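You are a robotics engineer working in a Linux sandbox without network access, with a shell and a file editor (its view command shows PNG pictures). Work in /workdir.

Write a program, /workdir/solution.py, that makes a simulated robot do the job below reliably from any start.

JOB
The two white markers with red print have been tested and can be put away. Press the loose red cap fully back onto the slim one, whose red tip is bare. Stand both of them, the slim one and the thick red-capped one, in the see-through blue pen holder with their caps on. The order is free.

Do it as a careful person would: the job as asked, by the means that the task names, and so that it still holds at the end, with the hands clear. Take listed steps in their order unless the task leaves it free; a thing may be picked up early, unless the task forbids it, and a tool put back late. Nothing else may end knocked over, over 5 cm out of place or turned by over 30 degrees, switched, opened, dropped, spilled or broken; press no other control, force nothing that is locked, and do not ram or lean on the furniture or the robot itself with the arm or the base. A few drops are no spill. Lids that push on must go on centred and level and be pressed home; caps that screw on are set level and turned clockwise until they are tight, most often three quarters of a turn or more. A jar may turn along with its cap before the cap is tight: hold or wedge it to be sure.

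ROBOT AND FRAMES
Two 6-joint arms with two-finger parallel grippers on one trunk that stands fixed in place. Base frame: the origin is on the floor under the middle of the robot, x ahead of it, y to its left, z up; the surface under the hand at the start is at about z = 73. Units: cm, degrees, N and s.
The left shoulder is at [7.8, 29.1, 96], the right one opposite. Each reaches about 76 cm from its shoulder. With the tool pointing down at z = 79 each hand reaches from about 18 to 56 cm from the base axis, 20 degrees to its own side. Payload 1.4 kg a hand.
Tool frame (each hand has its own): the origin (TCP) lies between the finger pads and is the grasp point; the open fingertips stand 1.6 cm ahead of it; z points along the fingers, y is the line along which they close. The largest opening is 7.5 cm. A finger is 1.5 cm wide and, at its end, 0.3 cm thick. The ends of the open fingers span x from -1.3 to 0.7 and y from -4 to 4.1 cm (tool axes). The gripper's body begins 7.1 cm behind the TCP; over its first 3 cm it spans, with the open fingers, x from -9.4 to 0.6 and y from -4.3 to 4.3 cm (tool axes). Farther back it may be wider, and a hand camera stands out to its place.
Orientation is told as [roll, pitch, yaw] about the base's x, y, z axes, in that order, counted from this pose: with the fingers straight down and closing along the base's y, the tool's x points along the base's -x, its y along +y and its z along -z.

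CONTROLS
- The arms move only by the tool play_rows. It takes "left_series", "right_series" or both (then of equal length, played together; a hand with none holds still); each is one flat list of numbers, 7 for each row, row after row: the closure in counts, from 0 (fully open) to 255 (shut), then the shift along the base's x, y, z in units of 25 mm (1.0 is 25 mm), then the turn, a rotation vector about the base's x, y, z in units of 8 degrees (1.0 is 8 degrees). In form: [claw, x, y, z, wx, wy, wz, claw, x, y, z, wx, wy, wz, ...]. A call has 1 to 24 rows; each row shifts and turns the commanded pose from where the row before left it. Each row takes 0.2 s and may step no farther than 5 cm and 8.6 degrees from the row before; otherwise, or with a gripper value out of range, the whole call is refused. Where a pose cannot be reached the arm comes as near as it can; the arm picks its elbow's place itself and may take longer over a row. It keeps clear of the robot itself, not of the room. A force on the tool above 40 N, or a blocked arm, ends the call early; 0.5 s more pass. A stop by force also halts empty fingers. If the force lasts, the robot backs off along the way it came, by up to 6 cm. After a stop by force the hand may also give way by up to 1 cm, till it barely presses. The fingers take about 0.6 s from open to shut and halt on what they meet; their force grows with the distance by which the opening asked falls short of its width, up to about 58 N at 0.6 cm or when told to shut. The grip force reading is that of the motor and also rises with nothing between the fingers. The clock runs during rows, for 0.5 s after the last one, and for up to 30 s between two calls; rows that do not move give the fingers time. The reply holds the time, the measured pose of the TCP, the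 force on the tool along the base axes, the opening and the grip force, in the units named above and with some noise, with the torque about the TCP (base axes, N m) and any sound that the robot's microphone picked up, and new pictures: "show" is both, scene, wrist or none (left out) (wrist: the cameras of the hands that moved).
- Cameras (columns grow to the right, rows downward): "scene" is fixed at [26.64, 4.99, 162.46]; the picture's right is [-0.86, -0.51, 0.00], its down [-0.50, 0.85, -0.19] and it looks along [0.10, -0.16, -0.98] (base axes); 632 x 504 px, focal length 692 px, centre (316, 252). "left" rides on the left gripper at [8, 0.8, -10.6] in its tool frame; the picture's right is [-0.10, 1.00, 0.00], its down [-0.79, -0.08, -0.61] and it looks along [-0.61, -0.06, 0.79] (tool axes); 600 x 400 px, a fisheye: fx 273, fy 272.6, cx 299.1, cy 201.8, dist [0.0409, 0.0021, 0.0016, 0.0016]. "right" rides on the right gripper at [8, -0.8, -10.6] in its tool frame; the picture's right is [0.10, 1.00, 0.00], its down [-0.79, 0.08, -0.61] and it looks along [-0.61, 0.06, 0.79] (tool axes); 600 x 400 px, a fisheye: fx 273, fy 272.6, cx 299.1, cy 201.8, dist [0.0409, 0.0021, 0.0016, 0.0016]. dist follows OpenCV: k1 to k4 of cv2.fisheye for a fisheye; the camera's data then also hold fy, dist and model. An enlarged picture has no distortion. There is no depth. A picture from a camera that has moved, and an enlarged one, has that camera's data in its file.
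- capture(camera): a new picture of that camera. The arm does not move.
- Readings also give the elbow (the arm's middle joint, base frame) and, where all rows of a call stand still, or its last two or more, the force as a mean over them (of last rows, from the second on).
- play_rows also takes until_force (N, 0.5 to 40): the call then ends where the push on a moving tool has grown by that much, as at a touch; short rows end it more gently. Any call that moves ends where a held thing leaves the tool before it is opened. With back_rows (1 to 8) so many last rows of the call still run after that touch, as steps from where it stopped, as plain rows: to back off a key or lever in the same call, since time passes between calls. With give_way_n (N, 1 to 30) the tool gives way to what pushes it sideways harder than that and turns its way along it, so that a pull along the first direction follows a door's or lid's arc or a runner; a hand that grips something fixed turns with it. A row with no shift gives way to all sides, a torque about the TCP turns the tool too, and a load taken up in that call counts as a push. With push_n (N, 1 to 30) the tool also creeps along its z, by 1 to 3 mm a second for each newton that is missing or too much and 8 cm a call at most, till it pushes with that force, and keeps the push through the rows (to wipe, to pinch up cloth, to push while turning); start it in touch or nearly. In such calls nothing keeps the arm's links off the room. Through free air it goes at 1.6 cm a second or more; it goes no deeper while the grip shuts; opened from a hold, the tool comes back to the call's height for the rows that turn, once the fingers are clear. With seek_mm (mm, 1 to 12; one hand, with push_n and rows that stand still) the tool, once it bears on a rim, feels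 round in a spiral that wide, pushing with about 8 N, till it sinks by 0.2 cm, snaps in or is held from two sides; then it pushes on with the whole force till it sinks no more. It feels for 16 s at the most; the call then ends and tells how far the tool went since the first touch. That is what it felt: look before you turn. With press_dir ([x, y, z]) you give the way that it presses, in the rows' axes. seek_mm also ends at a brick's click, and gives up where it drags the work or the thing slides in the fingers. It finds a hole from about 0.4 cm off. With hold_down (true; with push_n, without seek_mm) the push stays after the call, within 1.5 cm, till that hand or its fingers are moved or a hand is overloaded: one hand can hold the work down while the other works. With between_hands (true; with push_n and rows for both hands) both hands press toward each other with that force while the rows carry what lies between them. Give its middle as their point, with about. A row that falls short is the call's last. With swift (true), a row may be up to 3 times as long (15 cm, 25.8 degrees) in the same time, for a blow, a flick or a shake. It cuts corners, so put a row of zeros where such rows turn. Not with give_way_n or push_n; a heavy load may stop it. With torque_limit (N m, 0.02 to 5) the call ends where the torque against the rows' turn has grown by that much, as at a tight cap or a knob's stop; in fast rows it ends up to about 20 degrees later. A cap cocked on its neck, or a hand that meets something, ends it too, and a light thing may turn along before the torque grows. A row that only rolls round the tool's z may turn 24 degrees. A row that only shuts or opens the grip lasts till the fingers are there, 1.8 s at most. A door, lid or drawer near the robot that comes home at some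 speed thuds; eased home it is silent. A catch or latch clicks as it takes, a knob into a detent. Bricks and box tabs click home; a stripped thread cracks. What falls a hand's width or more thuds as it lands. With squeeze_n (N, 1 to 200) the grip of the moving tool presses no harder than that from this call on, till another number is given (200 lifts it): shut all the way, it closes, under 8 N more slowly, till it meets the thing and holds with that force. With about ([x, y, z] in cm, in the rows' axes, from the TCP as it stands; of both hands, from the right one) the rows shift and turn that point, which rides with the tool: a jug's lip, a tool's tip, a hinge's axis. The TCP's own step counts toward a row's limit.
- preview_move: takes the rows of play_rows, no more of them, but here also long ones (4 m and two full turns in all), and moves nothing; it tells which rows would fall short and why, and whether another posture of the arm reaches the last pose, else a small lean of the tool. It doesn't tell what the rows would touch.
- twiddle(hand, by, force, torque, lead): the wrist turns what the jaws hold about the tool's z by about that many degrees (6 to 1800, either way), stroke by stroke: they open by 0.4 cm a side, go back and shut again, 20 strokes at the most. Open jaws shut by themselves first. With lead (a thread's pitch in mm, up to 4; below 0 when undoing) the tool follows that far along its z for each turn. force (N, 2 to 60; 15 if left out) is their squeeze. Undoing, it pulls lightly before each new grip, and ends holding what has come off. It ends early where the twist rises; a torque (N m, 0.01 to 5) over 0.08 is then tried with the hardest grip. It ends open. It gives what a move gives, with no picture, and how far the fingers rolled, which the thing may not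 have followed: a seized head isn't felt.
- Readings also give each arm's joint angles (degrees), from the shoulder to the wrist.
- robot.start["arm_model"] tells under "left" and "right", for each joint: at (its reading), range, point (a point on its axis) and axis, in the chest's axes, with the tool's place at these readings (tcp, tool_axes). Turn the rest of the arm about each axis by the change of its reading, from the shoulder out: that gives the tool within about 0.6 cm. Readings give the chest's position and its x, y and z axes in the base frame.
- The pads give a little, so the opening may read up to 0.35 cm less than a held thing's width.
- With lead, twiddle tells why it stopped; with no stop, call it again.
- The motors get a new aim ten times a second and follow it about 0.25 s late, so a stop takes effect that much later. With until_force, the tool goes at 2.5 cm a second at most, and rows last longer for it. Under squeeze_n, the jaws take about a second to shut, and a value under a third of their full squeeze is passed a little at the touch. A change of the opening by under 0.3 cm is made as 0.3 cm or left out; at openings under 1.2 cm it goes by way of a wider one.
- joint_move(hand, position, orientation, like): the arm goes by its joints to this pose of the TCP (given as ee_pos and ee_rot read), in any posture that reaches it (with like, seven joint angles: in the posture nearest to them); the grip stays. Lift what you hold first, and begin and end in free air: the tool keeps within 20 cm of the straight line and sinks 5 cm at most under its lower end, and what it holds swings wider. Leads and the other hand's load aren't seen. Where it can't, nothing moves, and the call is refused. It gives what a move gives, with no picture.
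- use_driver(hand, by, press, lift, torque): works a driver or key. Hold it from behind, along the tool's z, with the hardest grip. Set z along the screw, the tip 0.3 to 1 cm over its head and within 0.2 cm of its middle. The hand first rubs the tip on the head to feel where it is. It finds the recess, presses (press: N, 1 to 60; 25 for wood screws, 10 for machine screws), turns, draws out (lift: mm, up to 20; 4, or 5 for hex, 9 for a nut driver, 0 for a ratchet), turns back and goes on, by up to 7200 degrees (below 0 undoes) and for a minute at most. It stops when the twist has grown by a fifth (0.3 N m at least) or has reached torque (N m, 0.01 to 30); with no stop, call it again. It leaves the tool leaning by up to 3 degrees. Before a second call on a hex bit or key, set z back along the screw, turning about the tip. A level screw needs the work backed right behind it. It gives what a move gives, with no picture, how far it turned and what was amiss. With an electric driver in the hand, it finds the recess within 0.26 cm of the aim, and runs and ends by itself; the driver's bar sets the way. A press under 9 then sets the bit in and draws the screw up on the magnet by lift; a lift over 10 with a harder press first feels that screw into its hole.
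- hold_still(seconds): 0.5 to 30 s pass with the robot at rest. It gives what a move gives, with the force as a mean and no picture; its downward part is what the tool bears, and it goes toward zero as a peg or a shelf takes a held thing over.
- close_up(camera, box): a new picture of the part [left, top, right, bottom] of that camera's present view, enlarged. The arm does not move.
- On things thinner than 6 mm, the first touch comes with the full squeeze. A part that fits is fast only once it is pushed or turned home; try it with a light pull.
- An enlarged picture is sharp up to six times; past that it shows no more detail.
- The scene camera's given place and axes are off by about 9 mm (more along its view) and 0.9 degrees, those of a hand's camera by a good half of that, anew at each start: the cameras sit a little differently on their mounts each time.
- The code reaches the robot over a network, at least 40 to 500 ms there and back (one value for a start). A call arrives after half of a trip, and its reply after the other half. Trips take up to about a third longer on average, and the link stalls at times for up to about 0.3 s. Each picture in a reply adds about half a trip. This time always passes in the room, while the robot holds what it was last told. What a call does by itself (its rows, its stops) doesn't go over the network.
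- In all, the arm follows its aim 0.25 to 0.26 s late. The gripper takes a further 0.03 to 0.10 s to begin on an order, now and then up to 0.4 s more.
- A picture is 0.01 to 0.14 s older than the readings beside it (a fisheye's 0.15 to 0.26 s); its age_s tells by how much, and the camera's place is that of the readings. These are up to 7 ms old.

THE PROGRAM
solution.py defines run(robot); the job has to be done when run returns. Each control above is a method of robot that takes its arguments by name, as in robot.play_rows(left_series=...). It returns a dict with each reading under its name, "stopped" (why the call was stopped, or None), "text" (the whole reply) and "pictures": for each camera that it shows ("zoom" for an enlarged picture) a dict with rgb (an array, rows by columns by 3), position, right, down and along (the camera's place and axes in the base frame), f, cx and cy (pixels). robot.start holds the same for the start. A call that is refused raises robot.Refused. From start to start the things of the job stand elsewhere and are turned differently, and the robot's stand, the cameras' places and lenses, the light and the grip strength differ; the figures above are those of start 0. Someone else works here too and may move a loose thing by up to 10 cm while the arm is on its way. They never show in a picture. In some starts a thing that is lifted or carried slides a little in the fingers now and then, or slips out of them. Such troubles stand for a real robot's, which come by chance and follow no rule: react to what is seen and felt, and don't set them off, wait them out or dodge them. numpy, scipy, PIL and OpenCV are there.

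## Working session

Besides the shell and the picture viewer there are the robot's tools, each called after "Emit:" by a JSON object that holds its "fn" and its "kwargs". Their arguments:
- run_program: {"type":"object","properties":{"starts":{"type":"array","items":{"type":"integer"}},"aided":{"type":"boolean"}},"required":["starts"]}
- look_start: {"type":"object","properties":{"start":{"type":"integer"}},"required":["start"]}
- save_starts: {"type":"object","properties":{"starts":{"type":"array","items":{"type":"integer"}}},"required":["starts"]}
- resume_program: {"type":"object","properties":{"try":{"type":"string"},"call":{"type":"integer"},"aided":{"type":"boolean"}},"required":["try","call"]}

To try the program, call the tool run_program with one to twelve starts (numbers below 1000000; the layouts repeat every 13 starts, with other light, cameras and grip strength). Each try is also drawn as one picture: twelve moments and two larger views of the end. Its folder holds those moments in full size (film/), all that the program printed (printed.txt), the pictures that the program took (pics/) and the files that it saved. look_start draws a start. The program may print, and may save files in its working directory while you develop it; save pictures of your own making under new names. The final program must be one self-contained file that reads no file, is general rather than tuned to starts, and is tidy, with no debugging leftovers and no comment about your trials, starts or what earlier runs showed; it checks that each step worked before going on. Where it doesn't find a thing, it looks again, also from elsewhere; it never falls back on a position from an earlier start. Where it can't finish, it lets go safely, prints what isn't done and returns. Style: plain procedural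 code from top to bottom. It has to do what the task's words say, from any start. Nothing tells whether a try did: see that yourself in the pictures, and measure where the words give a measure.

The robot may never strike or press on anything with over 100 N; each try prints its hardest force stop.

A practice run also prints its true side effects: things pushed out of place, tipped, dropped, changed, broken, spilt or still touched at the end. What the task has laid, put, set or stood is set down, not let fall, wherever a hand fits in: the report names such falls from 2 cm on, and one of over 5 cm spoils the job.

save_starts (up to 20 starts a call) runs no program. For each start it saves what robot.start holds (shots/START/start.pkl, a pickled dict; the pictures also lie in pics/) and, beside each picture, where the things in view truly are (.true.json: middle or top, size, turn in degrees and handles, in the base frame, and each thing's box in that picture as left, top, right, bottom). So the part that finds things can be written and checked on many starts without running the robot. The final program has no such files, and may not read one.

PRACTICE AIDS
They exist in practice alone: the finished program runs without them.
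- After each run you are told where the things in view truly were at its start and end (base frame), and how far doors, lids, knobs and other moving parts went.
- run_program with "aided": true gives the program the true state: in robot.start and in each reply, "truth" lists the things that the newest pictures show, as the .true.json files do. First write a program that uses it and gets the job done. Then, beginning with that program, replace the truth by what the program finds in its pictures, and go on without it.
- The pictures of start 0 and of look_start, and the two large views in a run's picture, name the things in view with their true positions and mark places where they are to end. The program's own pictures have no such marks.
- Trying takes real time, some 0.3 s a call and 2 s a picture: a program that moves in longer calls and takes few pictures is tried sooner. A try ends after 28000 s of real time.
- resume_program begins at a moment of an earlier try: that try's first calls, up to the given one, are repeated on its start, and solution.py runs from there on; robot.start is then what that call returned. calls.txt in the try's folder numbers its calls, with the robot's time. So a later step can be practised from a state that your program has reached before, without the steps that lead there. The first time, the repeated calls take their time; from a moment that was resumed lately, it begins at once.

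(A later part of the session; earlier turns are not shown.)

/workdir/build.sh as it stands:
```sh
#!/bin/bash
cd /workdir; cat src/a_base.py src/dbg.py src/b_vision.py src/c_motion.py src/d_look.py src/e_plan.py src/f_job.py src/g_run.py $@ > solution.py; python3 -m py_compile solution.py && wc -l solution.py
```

View /tmp/m.png

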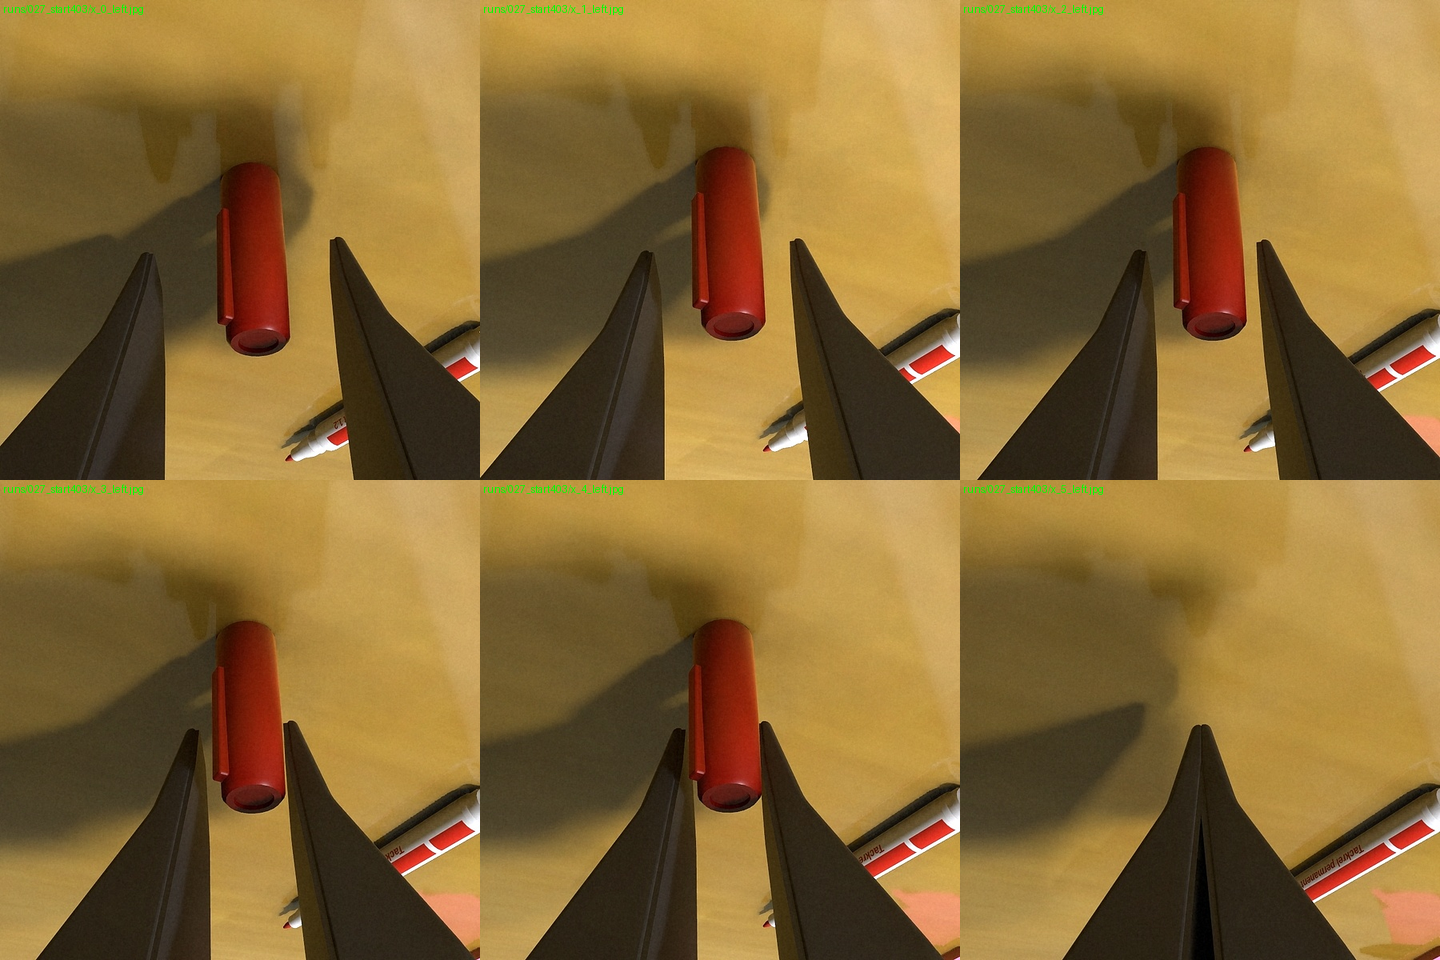

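```bash
cd /workdir && ./build.sh && wc -l src/*.py solution.py && cat src/a_base.py src/dbg.py src/c_motion.py
```

```text
1648 solution.py
   125 src/a_base.py
   355 src/b_vision.py
   340 src/c_motion.py
   157 src/d_look.py
    68 src/dbg.py
   166 src/e_plan.py
   374 src/f_job.py
    63 src/g_run.py
  1648 solution.py
  3296 total
"""Cap the slim red marker, then stand it and the thick red marker in the blue pen holder."""
import cv2
import numpy as np
from scipy.spatial.transform import Rotation

UP = np.array([0.0, 0.0, 1.0])
DOWN = np.diag([-1.0, 1.0, -1.0])
HANDS = ("left", "right")
JOINTS = [0, 1, 3, 4, 5, 6]
SLACK = np.array([0.4, 1.0, 0.9, 0.8, 0.4, 0.3])  # degrees of aim that friction takes from a joint that turns back
STIFFNESS = np.array([80.0, 80.0, 80.0, 10.0, 10.0, 10.0])  # of the joints, N m per radian
DESK = 73.0
PLATE_EDGE, PLATE_TOP = 18.5, 85.0  # the plate that the arms stand on, with room to spare
RIGHT_LIMIT = -41.5  # the hands stay left of this, off the wall
HOLDER_RADIUS, RIM, HOLDER_FLOOR = 4.45, DESK + 10.9, DESK + 0.4
SPOKES, SPOKE_LENGTH = np.array([0.0, 90.0, 174.3, 264.7]), 4.2  # the top edges of the holder's dividers
CAP_LENGTH, CLIP = 4.3, 1.3  # the pocket clip begins this far from the cap's mouth
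CLEAR, SHOULDER, NECK, NIB = 8.7, 9.3, 10.5, 12.7  # slim marker, cm from its butt; CLEAR is just past the fingers

# Round things as pieces (from, to, radius at from, radius at to, colour), butt or mouth first.
RED, PALE, EITHER = 0, 1, 2
SLIM_BODY = [(0.0, 0.45, 0.57, 0.57, PALE), (0.45, 8.7, 0.65, 0.65, EITHER), (8.7, SHOULDER, 0.65, 0.65, PALE)]
SHAPES = {
    "bare": SLIM_BODY + [(SHOULDER, 9.7, 0.47, 0.47, PALE), (9.7, 9.95, 0.52, 0.52, PALE), (9.95, NECK, 0.47, 0.47, PALE),
                         (NECK, 11.3, 0.47, 0.31, PALE), (11.3, 11.83, 0.31, 0.3, PALE), (11.83, NIB, 0.14, 0.1, RED)],
    "slim": SLIM_BODY + [(SHOULDER, SHOULDER + CAP_LENGTH, 0.69, 0.635, RED)],
    "thick": [(0.0, 0.6, 0.77, 0.77, PALE), (0.6, 3.0, 0.84, 0.84, EITHER), (3.0, 9.4, 0.84, 0.84, PALE),
              (9.4, 13.85, 0.89, 0.825, RED)],
    "cap": [(0.0, CAP_LENGTH, 0.69, 0.635, RED)],
}
LENGTH = {name: pieces[-1][1] for name, pieces in SHAPES.items()}
RADIUS = {"bare": 0.65, "slim": 0.65, "thick": 0.85, "cap": 0.66}

# The edge of a fully open finger as the hand's camera sees it, in the tool frame.
FINGER = np.array([(0.85, 5.73, -4.81), (0.9, 4.32, -1.61), (0.88, 3.88, 1.03), (0.72, 3.68, 1.21),
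                   (-0.25, 3.63, 1.04), (-1.99, 3.67, -0.86), (-4.0, 3.78, -3.32)])

# How well an outline has to fit a picture, from 0 to 1.
SURE, FOUND, SEEN, AS_EXPECTED, PARTLY_HIDDEN = 0.7, 0.6, 0.45, 0.3, 0.22

ROUNDS, TRIES = 2, 6  # through the whole job, and for each step in a round

state = {}


# ---------------------------------------------------------------- geometry

def unit(v):
    v = np.asarray(v, float)
    return v / (np.linalg.norm(v, axis=-1, keepdims=True) + 1e-12)


def turn(axis, degrees):
    return Rotation.from_rotvec(unit(axis) * np.radians(degrees)).as_matrix()


def turn_vector(R):
    return np.degrees(Rotation.from_matrix(R).as_rotvec())


def heading(degrees):
    a = np.radians(degrees)
    return np.stack([np.cos(a), np.sin(a), np.zeros_like(a)], -1)


def azimuth(v):
    return float(np.degrees(np.arctan2(v[1], v[0])))


def angle(a, b):
    return float(np.degrees(np.arccos(np.clip(unit(a) @ unit(b), -1, 1))))


def across(v, axis):
    """The part of v that is square to the unit vector axis."""
    return v - axis * np.sum(v * axis, -1, keepdims=True)


def frame(axis, normal):
    """Columns: the axis, the normal made square to it, and the third direction."""
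    normal = unit(across(np.asarray(normal, float), axis))
    return np.c_[axis, normal, np.cross(axis, normal)]


def aligning(a, b):
    """The least rotation that takes direction a to direction b."""
    return turn(np.cross(a, b) + 1e-12, angle(a, b))


def ramp(v, low, high):
    return np.clip((v - low) / (high - low), 0, 1)


def segment_distance(points, a, b):
    t = np.clip((points - a) @ (b - a) / ((b - a) @ (b - a) + 1e-9), 0, 1)
    return np.linalg.norm(points - a - t[..., None] * (b - a), axis=-1)


def make_thing(name, foot, axis, score=1.0):
    return {"name": name, "foot": np.array(foot, float), "axis": unit(axis), "score": score}


def along(thing, s):
    return thing["foot"] + thing["axis"] * s


def middle(thing):
    return along(thing, LENGTH[thing["name"]] / 2)


def ends(thing):
    return [thing["foot"], along(thing, LENGTH[thing["name"]])]


def stands(thing):
    return abs(thing["axis"][2]) > 0.7


def to_base(thing, pose):
    return dict(thing, foot=pose[0] + pose[1] @ thing["foot"], axis=pose[1] @ thing["axis"])


def to_tool(thing, pose):
    return dict(thing, foot=pose[1].T @ (thing["foot"] - pose[0]), axis=pose[1].T @ thing["axis"])


np.set_printoptions(precision=2, suppress=True, linewidth=200)
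import re
VERBOSE = [0]
FITDIR = [""]
def debug(*a):
    with open("log.txt" if not FITDIR[0] else "/dev/stdout", "a") as f:
        print(f"[{state['reply']['time']:.0f}|{state.get('calls', 0)}]", *[np.round(x, 2) if isinstance(x, (float, np.floating)) else re.sub(r"(\d\.\d\d)\d+", r"\1", re.sub(r"np.float64|array|'|\n *", "", str(x))) for x in a], file=f)
def debug_count(reply=None):
    state["calls"] = state.get("calls", 0) + 1
    if reply is not None:
        state["truth"] = reply.get("truth", [])
def debug_reply(hand, r):
    debug_count()
    if r["stopped"]:
        debug("STOP", r["stopped"])
    if state["calls"] == 1:
        debug("KEYS", list(r))
    extra = [l for l in r["text"].split("\n") if not l.startswith(("time", "left_", "right_", "stops so far", "chest", "left joints", "right joints"))]
    if extra:
        debug("TEXT", extra)
    if VERBOSE[0]:
        p, R = hand_pose(hand); pc, Rc = state["aim"][hand]
        debug("   ", hand, p, "lag", p - pc, turn_vector(R @ Rc.T), "F", np.array(r[hand + "_ft_force"]), "gap", r[hand + "_finger_gap"])
def debug_verbose(v):
    VERBOSE[0] = v
def show(t):
    return t and f"{t['name']} mid {middle(t)} axis {t['axis']} score {t['score']:.2f}"
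def debug_fit(view, things, tag):
    im = np.ascontiguousarray(view["rgb"][:, :, ::-1]).copy()
    im = np.clip(im.astype(float) * min(2.0, 130 / view["level"]), 0, 255).astype(np.uint8)
    for t in things:
        if "top" in t:
            pts = t["top"] + cross_marks() @ (aligning(UP, t["axis"]) @ turn(UP, t["spin"])).T
        else:
            pr = outline(t["name"], 0.3)
            c = t["foot"] + pr[:, :1] * t["axis"]; d = unit(c - view["position"]); n = unit(np.cross(t["axis"], d)); f = np.cross(t["axis"], n)
            away = np.where((pr[:, 5] > 0) | (pr[:, 3] * (d @ t["axis"]) > 0), 1, -1)
            pts = c + pr[:, 1:2] * (pr[:, 2:3] * n + (np.abs(pr[:, 3]) * away)[:, None] * f)
        for u, v in project(view, pts):
            if abs(u) < 5000 and abs(v) < 5000:
                cv2.circle(im, (int(u * 16), int(v * 16)), 18, (0, 255, 0), -1, cv2.LINE_AA, 4)
    n = FITDIR[1] = FITDIR[1] + 1
    cv2.putText(im, f"{n} c{state.get('calls', 0)} " + tag + " " + " ".join(f"{t['score']:.2f}" for t in things), (5, im.shape[0] - 8), 0, 0.8, (0, 255, 255), 2)
    cv2.imwrite(f"{FITDIR[0]}fit_{n:03d}_{tag}.jpg", im)
FITDIR.append(0)
def debug_truth(*names):
    short = {"red ink permanent marker": "thick", "red ink slim permanent marker": "slim", "slim permanent marker cap": "cap", "pen holder": "holder"}
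    out = [f"{short[t['name']]} {t['centre']} y{t['yaw']:.0f} t{t['tilt']}" for t in state.get("truth", []) if t["name"] in short and any(n in t["name"] for n in names) and "centre" in t and (t["centre"][0] < 58.5 or "cap" not in t["name"])]
    if out:
        debug("TRUTH", "; ".join(out))
def debug_save(tag, **more):
    import pickle
    keep = {k: v for k, v in state.items() if k not in ("robot", "view", "reply", "truth")}
    pickle.dump(dict(keep, **more), open(f"state_{state.get('calls', 0):03d}_{tag}.pkl", "wb"))

EDGES = [None]
def debug_edges(*a):
    EDGES[0] = a

def debug_args(view, *a):
    import pickle
    if not FITDIR[0]:
        pickle.dump((np.array(view["position"]), float(view["cx"]), float(view["f"]), int(view["rgb"][::7, ::7].astype(int).sum()), a), open(f"arg_{FITDIR[1] + 1:03d}.pkl", "wb"))
def debug_steer(hand, pose, start):
    if VERBOSE[0] >= 0:
        p, R = hand_pose(hand)
        debug("      steer", hand[0], "by", pose[0] - start[0], "off", p - pose[0], round(float(np.linalg.norm(turn_vector(R @ pose[1].T))), 1), "lag", state["aim"][hand][0] - p, "w", np.round(np.diff(state["slack"][hand], axis=0)[0], 1), "Fz", state["reply"][hand + "_ft_force"][2])

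# ---------------------------------------------------------------- the arms

PAD = np.array([-0.3, 0.0, 1.0])  # tool frame: where the fingertips hold a round thing
OPENING = 4.0  # of the fingers, to take a thing or let it go
SAG = 1.5  # a hand may hang this much lower than it reads


def link_angles(arm, pose):
    """The six angles of the arm's links for a pose of the tool; NaN out of reach."""
    p, R = pose
    wrist = p + R @ arm["wrist"] - arm["base"]
    bearing = np.arctan2(wrist[1], wrist[0])
    out = np.array([np.cos(bearing), np.sin(bearing), 0.0])
    z = R[:, 2]
    pitch = np.arctan2(z @ out, z[2]) % (2 * np.pi)
    upper, fore, last = arm["links"]
    r, h = wrist @ out - arm["shoulder"] - last * np.sin(pitch), wrist[2] - last * np.cos(pitch)
    d = np.hypot(r, h)
    if not abs(upper - fore) < d < upper + fore:
        return np.full(6, np.nan)
    shoulder = np.arctan2(r, h) - np.arccos((upper ** 2 + d ** 2 - fore ** 2) / (2 * upper * d))
    elbow = np.pi - np.arccos((upper ** 2 + fore ** 2 - d ** 2) / (2 * upper * fore))
    unrolled = out * np.cos(pitch) - UP * np.sin(pitch)
    swing = np.arcsin(np.clip(z[1] * out[0] - z[0] * out[1], -1, 1))
    roll = np.arctan2(-unrolled @ R[:, 1], unrolled @ R[:, 0])
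    return np.degrees([bearing, shoulder, elbow, pitch - shoulder - elbow, swing, roll])


def make_arm(start, hand):
    model = start["arm_model"][hand]
    chest, origin = np.array(start["chest axes"]).T, np.array(start["chest position"])
    points = np.array(model["point"])[JOINTS] @ chest.T + origin
    axes = unit(np.array(model["axis"])[JOINTS] @ chest.T)
    pose = chest @ model["tcp"] + origin, Rotation.from_matrix(chest @ np.array(model["tool_axes"]).T).as_matrix()
    wrist, z = points[5] + axes[5] * ((points[4] - points[5]) @ axes[5]), pose[1][:, 2]
    arm = {"at": np.array(model["at"])[JOINTS], "range": np.array(model["range"])[JOINTS], "points": points,
           "axes": axes, "pose": pose, "wrist": pose[1].T @ (wrist - pose[0]),
           "base": np.r_[points[0, :2], points[1, 2]], "shoulder": np.linalg.norm((points[1] - points[0])[:2]),
           "links": np.linalg.norm(np.diff([points[1], points[2], points[3], wrist], axis=0), axis=1),
           "sign": np.sign([axes[0, 2], 1, 1, 1, axes[4] @ np.cross(z, axes[1]), axes[5] @ z])}
    arm["zero"] = arm["at"] - arm["sign"] * link_angles(arm, pose)
    return arm


def joints_for(hand, pose):
    arm = state["arm"][hand]
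    return arm["zero"] + arm["sign"] * link_angles(arm, pose)


def chain(hand, joints):
    """The tool's pose at these joint angles, and each joint's place and axis."""
    arm = state["arm"][hand]
    turns = Rotation.from_rotvec(arm["axes"] * np.radians(joints - arm["at"])[:, None]).as_matrix()
    R, t, points, axes = np.eye(3), np.zeros(3), [], []
    for point, axis, Q in zip(arm["points"], arm["axes"], turns):
        points.append(R @ point + t)
        axes.append(R @ axis)
        R, t = R @ Q, t + R @ (point - Q @ point)
    return (R @ arm["pose"][0] + t, R @ arm["pose"][1]), np.array(points), np.array(axes)


def joint_margin(hand, pose):
    """Degrees to the nearest joint limit or to a stretched elbow."""
    joints, limits = joints_for(hand, pose), state["arm"][hand]["range"]
    margins = np.minimum(joints - limits[:, 0], limits[:, 1] - joints) - [0, 0, 24, 0, 0, 0]
    return -99.0 if np.isnan(margins).any() else float(margins.min())


def hand_pose(hand):
    reply = state["reply"]
    R = Rotation.from_euler("xyz", reply[hand + "_ee_rot"], degrees=True).as_matrix() @ DOWN
    return np.array(reply[hand + "_ee_pos"], float), R


def joint_lag(hand):
    """By how much each joint's aim leads the joint."""
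    return joints_for(hand, state["aim"][hand]) - joints_for(hand, hand_pose(hand))


def nudged(hand, pose, degrees):
    """The pose with each joint turned on by so much."""
    joints = joints_for(hand, pose)
    if np.isnan(joints).any():
        return pose
    (p0, R0), (p, R) = chain(hand, joints)[0], chain(hand, joints + degrees)[0]
    return pose[0] + p - p0, R @ R0.T @ pose[1]


def finger_gap(hand):
    return float(state["reply"][hand + "_finger_gap"])


def in_hand(hand):
    """The held thing in the base frame."""
    return to_base(state["held"][hand], hand_pose(hand))


def raised(pose, height):
    return pose[0] + UP * height, pose[1]


def other_hand(hand):
    return HANDS[1 - HANDS.index(hand)]


# ---------------------------------------------------------------- keeping clear

def hand_spheres(gap, held=None):
    """The hand as spheres (x, y, z, radius) in the tool frame; the first two are the fingertips."""
    finger = [(-0.3, 1.0, 0.3), (0.0, -0.5, 0.5), (-1.2, -0.5, 0.5), (-0.1, -2.3, 0.75), (-2.6, -2.3, 0.6),
              (-0.4, -4.2, 1.05), (-2.6, -4.2, 1.0), (-4.8, -4.2, 0.9)] + [(x, -6.1, 1.3) for x in (-0.6, -3.1, -5.6, -8.1)]
    spheres = [(x, side * (gap / 2 + r), z, r) for x, z, r in finger for side in (-1, 1)]
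    spheres += [(x, y, -8.4, 1.5) for x in (-0.8, -3.2, -5.6, -8.0) for y in (-2.9, 0, 2.9)]
    spheres += [(-4.4, 0, -12, 3.5), (-4.4, 0, -16.6, 5), (-4.4, 0, -23, 6), (2, 0, -12.5, 1.3), (5, 0, -12, 1.3), (8.6, 0, -11.4, 2.4)]
    if held:
        spheres += [(*along(held, s), RADIUS[held["name"]]) for s in np.linspace(0.5, LENGTH[held["name"]] - 0.5, 7)]
    return np.array(spheres)


def placed_spheres(spheres, pose):
    return pose[0] + spheres[:, :3] @ pose[1].T, spheres[:, 3]


def arm_spheres(hand, pose, spheres):
    """The hand's spheres placed at a pose, with more for the forearm and the wrist."""
    points, radii = placed_spheres(spheres, pose)
    places = chain(hand, np.nan_to_num(joints_for(hand, pose)))[1]
    return np.r_[points, np.linspace(places[2], places[3], 5), places[4:5]], np.r_[radii, 7.5, 7.5, 7.5, 6.5, 5.5, 6.0]


def outside(out, over):
    """The distance to a block for points so far out from its side and over its top."""
    return np.where((out > 0) & (over > 0), np.hypot(out, over), np.maximum(out, over))


def clearance(points, radii, ignore=None):
    """The least distance from these spheres to the robot's plate, the wall, the holder and the job's things."""
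    distances = [outside(points[:, 0] - PLATE_EDGE, points[:, 2] - PLATE_TOP), points[:, 1] - RIGHT_LIMIT]
    if state["holder"]:
        top = state["holder"]["top"]
        distances.append(outside(np.linalg.norm((points - top)[:, :2], axis=1) - HOLDER_RADIUS, points[:, 2] - RIM))
        for offset in state["stored"].values():
            distances.append(segment_distance(points, top + offset, top + offset + 1.7 * UP) - 2.0)
    for name, thing in state["things"].items():
        if name != ignore:
            distances.append(segment_distance(points, *ends(thing)) - RADIUS[name])
    return float(np.min(np.array(distances) - radii))


def distance_between(first, second):
    """The least distance between two sets of placed spheres."""
    return float(np.min(np.linalg.norm(first[0][:, None] - second[0], axis=2) - first[1][:, None] - second[1]))


# ---------------------------------------------------------------- moving

def play(hand, poses, rest=0, **options):
    """Take the aim through these poses, a row for each. False if the arm stopped short or lost what it held."""
    rows, (p0, R0) = [], state["aim"][hand]
    for p, R in poses:
        rows.append([state["claw"][hand], *((p - p0) / 2.5), *(turn_vector(R @ R0.T) / 8)])
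        p0, R0 = p, R
    rows += [[state["claw"][hand], 0, 0, 0, 0, 0, 0]] * rest
    for i in range(0, len(rows), 24):
        series = [float(v) for row in rows[i:i + 24] for v in row]
        reply = state["reply"] = state["robot"].play_rows(**{hand + "_series": series}, **options)
        state["snapped"] |= "snap" in reply["text"]
        state["aim"][hand] = poses[min(i + 24, len(poses)) - 1] if poses else (p0, R0)
        debug_reply(hand, reply)
        dropped = [side for side in HANDS if state["held"][side] and finger_gap(side) < 0.6]
        for side in dropped:
            state["held"][side] = None
            debug("DROPPED", side)
        if reply["stopped"] or "out of reach" in reply["text"]:
            state["aim"][hand] = nudged(hand, hand_pose(hand), state["slack"][hand].mean(0))
            return False
        if dropped:
            return False
    return True


def line(start, end, step):
    """Poses along the straight line from start to end, at most step apart."""
    shift, swing = end[0] - start[0], turn_vector(end[1] @ start[1].T)
    n = int(max(np.linalg.norm(shift) / step, np.linalg.norm(swing) / 6)) + 1
    return [(start[0] + shift * i / n, Rotation.from_rotvec(np.radians(swing) * i / n).as_matrix() @ start[1])
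            for i in range(1, n + 1)]


def relax(hand):
    """Stop pressing on what the hand touches."""
    return play(hand, line(state["aim"][hand], nudged(hand, hand_pose(hand), state["slack"][hand].mean(0)), 1.0))


def steer(hand, pose, step=1.0):
    """Move the hand straight to the pose.

    Friction holds a joint until its aim leads it by the slack, which differs between the two ways of turning.
    The slack is taken up first, and measured anew from how the joints followed."""
    start, lag, (low, high) = hand_pose(hand), joint_lag(hand), state["slack"][hand]
    before = joints_for(hand, start)
    way = joints_for(hand, pose) - before
    if np.isnan(way + lag).any():
        return False
    lead = np.where(way > 0.05, high, np.where(way < -0.05, low, np.clip(lag, low, high)))
    aims = line(state["aim"][hand], nudged(hand, start, lead), 3.0) if np.abs(lead - lag).max() > 0.3 else []
    if not play(hand, aims + [nudged(hand, stop, lead) for stop in line(start, pose, step)]):
        return False
    moved, lag = joints_for(hand, hand_pose(hand)) - before, joint_lag(hand)
    state["slack"][hand] = np.array([np.fmin(np.where(moved < -0.1, lag, low), lag), np.fmax(np.where(moved > 0.1, lag, high), lag)])
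    debug_steer(hand, pose, start)
    return True


def settle(hand, pose, tolerance=0.15, tries=3):
    """Steer the hand till it is at the pose. False if something is in the way."""
    for _ in range(tries):
        p, R = hand_pose(hand)
        if np.linalg.norm(pose[0] - p) < tolerance and np.linalg.norm(turn_vector(pose[1] @ R.T)) < 8 * tolerance:
            break
        if not steer(hand, pose) or np.linalg.norm(state["aim"][hand][0] - hand_pose(hand)[0]) > 3.0:
            return False
    return True


def rise(hand, height, step=1.5):
    return steer(hand, raised(hand_pose(hand), height), step)


def lower(hand, pose, beyond, axis=UP, step=0.4):
    """Go down the axis to the pose and at most `beyond` farther, till something bears the hand.

    Returns how far above the pose the hand came to rest; None if the arm was stopped."""
    height, held_up, free_slack = (hand_pose(hand)[0] - pose[0]) @ axis, 0.0, state["slack"][hand]
    while height > 0.15 - beyond and held_up < (1.1 if height < 0.6 else 1.8) * step:
        if not steer(hand, (pose[0] + max(height - step, -beyond) * axis, pose[1])):
            return None
        before, height = height, (hand_pose(hand)[0] - pose[0]) @ axis
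        held_up = max(0.0, held_up + 0.7 * min(step, before + beyond) - max(0.0, before - height))
        if held_up == 0:
            free_slack = state["slack"][hand]
    state["slack"][hand] = free_slack
    return float(height)


def push(hand, pose, point, force):
    """Aim so far beyond the pose that the hand, held up there, presses at the point with that force (N)."""
    _, places, axes = chain(hand, joints_for(hand, hand_pose(hand)))
    twist = np.degrees(np.cross(axes, (point - places) / 100) @ force / STIFFNESS)
    low, high = state["slack"][hand]
    return play(hand, line(state["aim"][hand], nudged(hand, pose, twist + low + (high - low) * ramp(twist, -0.3, 0.3)), 1.0))


def set_opening(hand, gap):
    """The fingers go to this opening with the hand's next move."""
    state["claw"][hand] = 255 * max(0.0, 1 - gap / 7.5)


def grip(hand, gap, squeeze=200):
    """Open the fingers to gap, or shut them with 0."""
    set_opening(hand, gap)
    play(hand, [], 2, squeeze_n=squeeze)


def joint_path(hand, poses):
    """Row-sized steps from pose to pose, even in the joints; None if one is out of reach."""
    path = []
    for a, b in zip(poses, poses[1:]):
        qa, qb = joints_for(hand, a), joints_for(hand, b)
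        if np.isnan(qa + qb).any():
            return None
        if np.abs(qb - qa).max() < 0.01:
            continue
        n = int(max(np.abs(qb - qa).max() / 9, np.linalg.norm(b[0] - a[0]) / 3.5)) + 1
        while True:
            leg = [chain(hand, qa + (qb - qa) * i / n)[0] for i in range(1, n)] + [b]
            if all(np.linalg.norm(d[0] - c[0]) < 3.8 and np.trace(d[1] @ c[1].T) > 1 + 2 * np.cos(np.radians(8.4))
                   for c, d in zip([a] + leg, leg)):
                break
            n += 1 + n // 10
        path += leg
    return path


def lifted(hand, pose, spheres, floor):
    """The pose raised till all of the hand is above floor, drawn toward the shoulder if reach needs it."""
    points, radii = placed_spheres(spheres, pose)
    p, R = raised(pose, max(0.0, floor - np.min(points[:, 2] - radii)))
    inward = unit(across(state["arm"][hand]["base"] - p, UP))
    options = [(p + inward * d, R) for d in (0, 2, 4, 7, 10, 14, -3, -6)]
    return next((o for o in options if joint_margin(hand, o) > 0), pose)


def parking_pose(hand):
    side = 1 if hand == "left" else -1
    place = [31.0, side * 24.0, 88.0] if state["held"][hand] else [25.0, side * 30.0, 95.0]
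    return np.array(place), turn([0, 1, 0], -10) @ DOWN


def travel(hand, goal):
    """Go to a pose over the things on the desk, by the shortest of a few ways that keeps clear."""
    if joint_margin(hand, goal) < 0:
        return False
    start, other = state["aim"][hand], other_hand(hand)
    spheres = hand_spheres(max(finger_gap(hand), 7.5 * (1 - state["claw"][hand] / 255)), state["held"][hand])
    neighbour = arm_spheres(other, hand_pose(other), hand_spheres(finger_gap(other), state["held"][other]))

    def room(pose):
        points, radii = placed_spheres(spheres, pose)
        return np.array([clearance(points - SAG * UP, radii), distance_between(arm_spheres(hand, pose, spheres), neighbour),
                         np.min(points[:, 2] - radii) - DESK - 6])

    wanted = np.minimum(3.0, np.minimum(room(start), room(goal)) - 0.3)
    best, best_room = None, -np.inf
    for floor, detour in [(9, 0), (13, 0), (18, 0), (24, 0), (18, 1)]:
        stops = [start, lifted(hand, start, spheres, DESK + floor)] + [raised(parking_pose(hand), 6)] * detour
        path = joint_path(hand, stops + [lifted(hand, goal, spheres, DESK + floor), goal])
        if path is not None:
            spare = min(np.min(room(pose) - wanted) for pose in [start] + path)
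            if spare > best_room:
                best, best_room = path, spare
            if spare >= 0:
                break
    debug("travel", hand, goal[0], "rows", best and len(best), "spare", best_room)
    if best_room < -1.5 or not play(hand, best):
        return False
    if len(best) > 1:
        last_way = joints_for(hand, best[-1]) - joints_for(hand, best[-2])
        width = np.clip(np.diff(state["slack"][hand], axis=0)[0], 0.5 * SLACK, 2 * SLACK)
        state["slack"][hand] = np.nan_to_num(joint_lag(hand) + width * (np.array([[0], [1]]) - ramp(last_way, -0.5, 0.5)))
    return True


def park(hand):
    if not state["held"][hand]:
        set_opening(hand, max(OPENING, finger_gap(hand)))
    if np.linalg.norm(state["aim"][hand][0] - parking_pose(hand)[0]) > 1 and not travel(hand, parking_pose(hand)):
        rise(hand, 5)
        travel(hand, parking_pose(hand))
```

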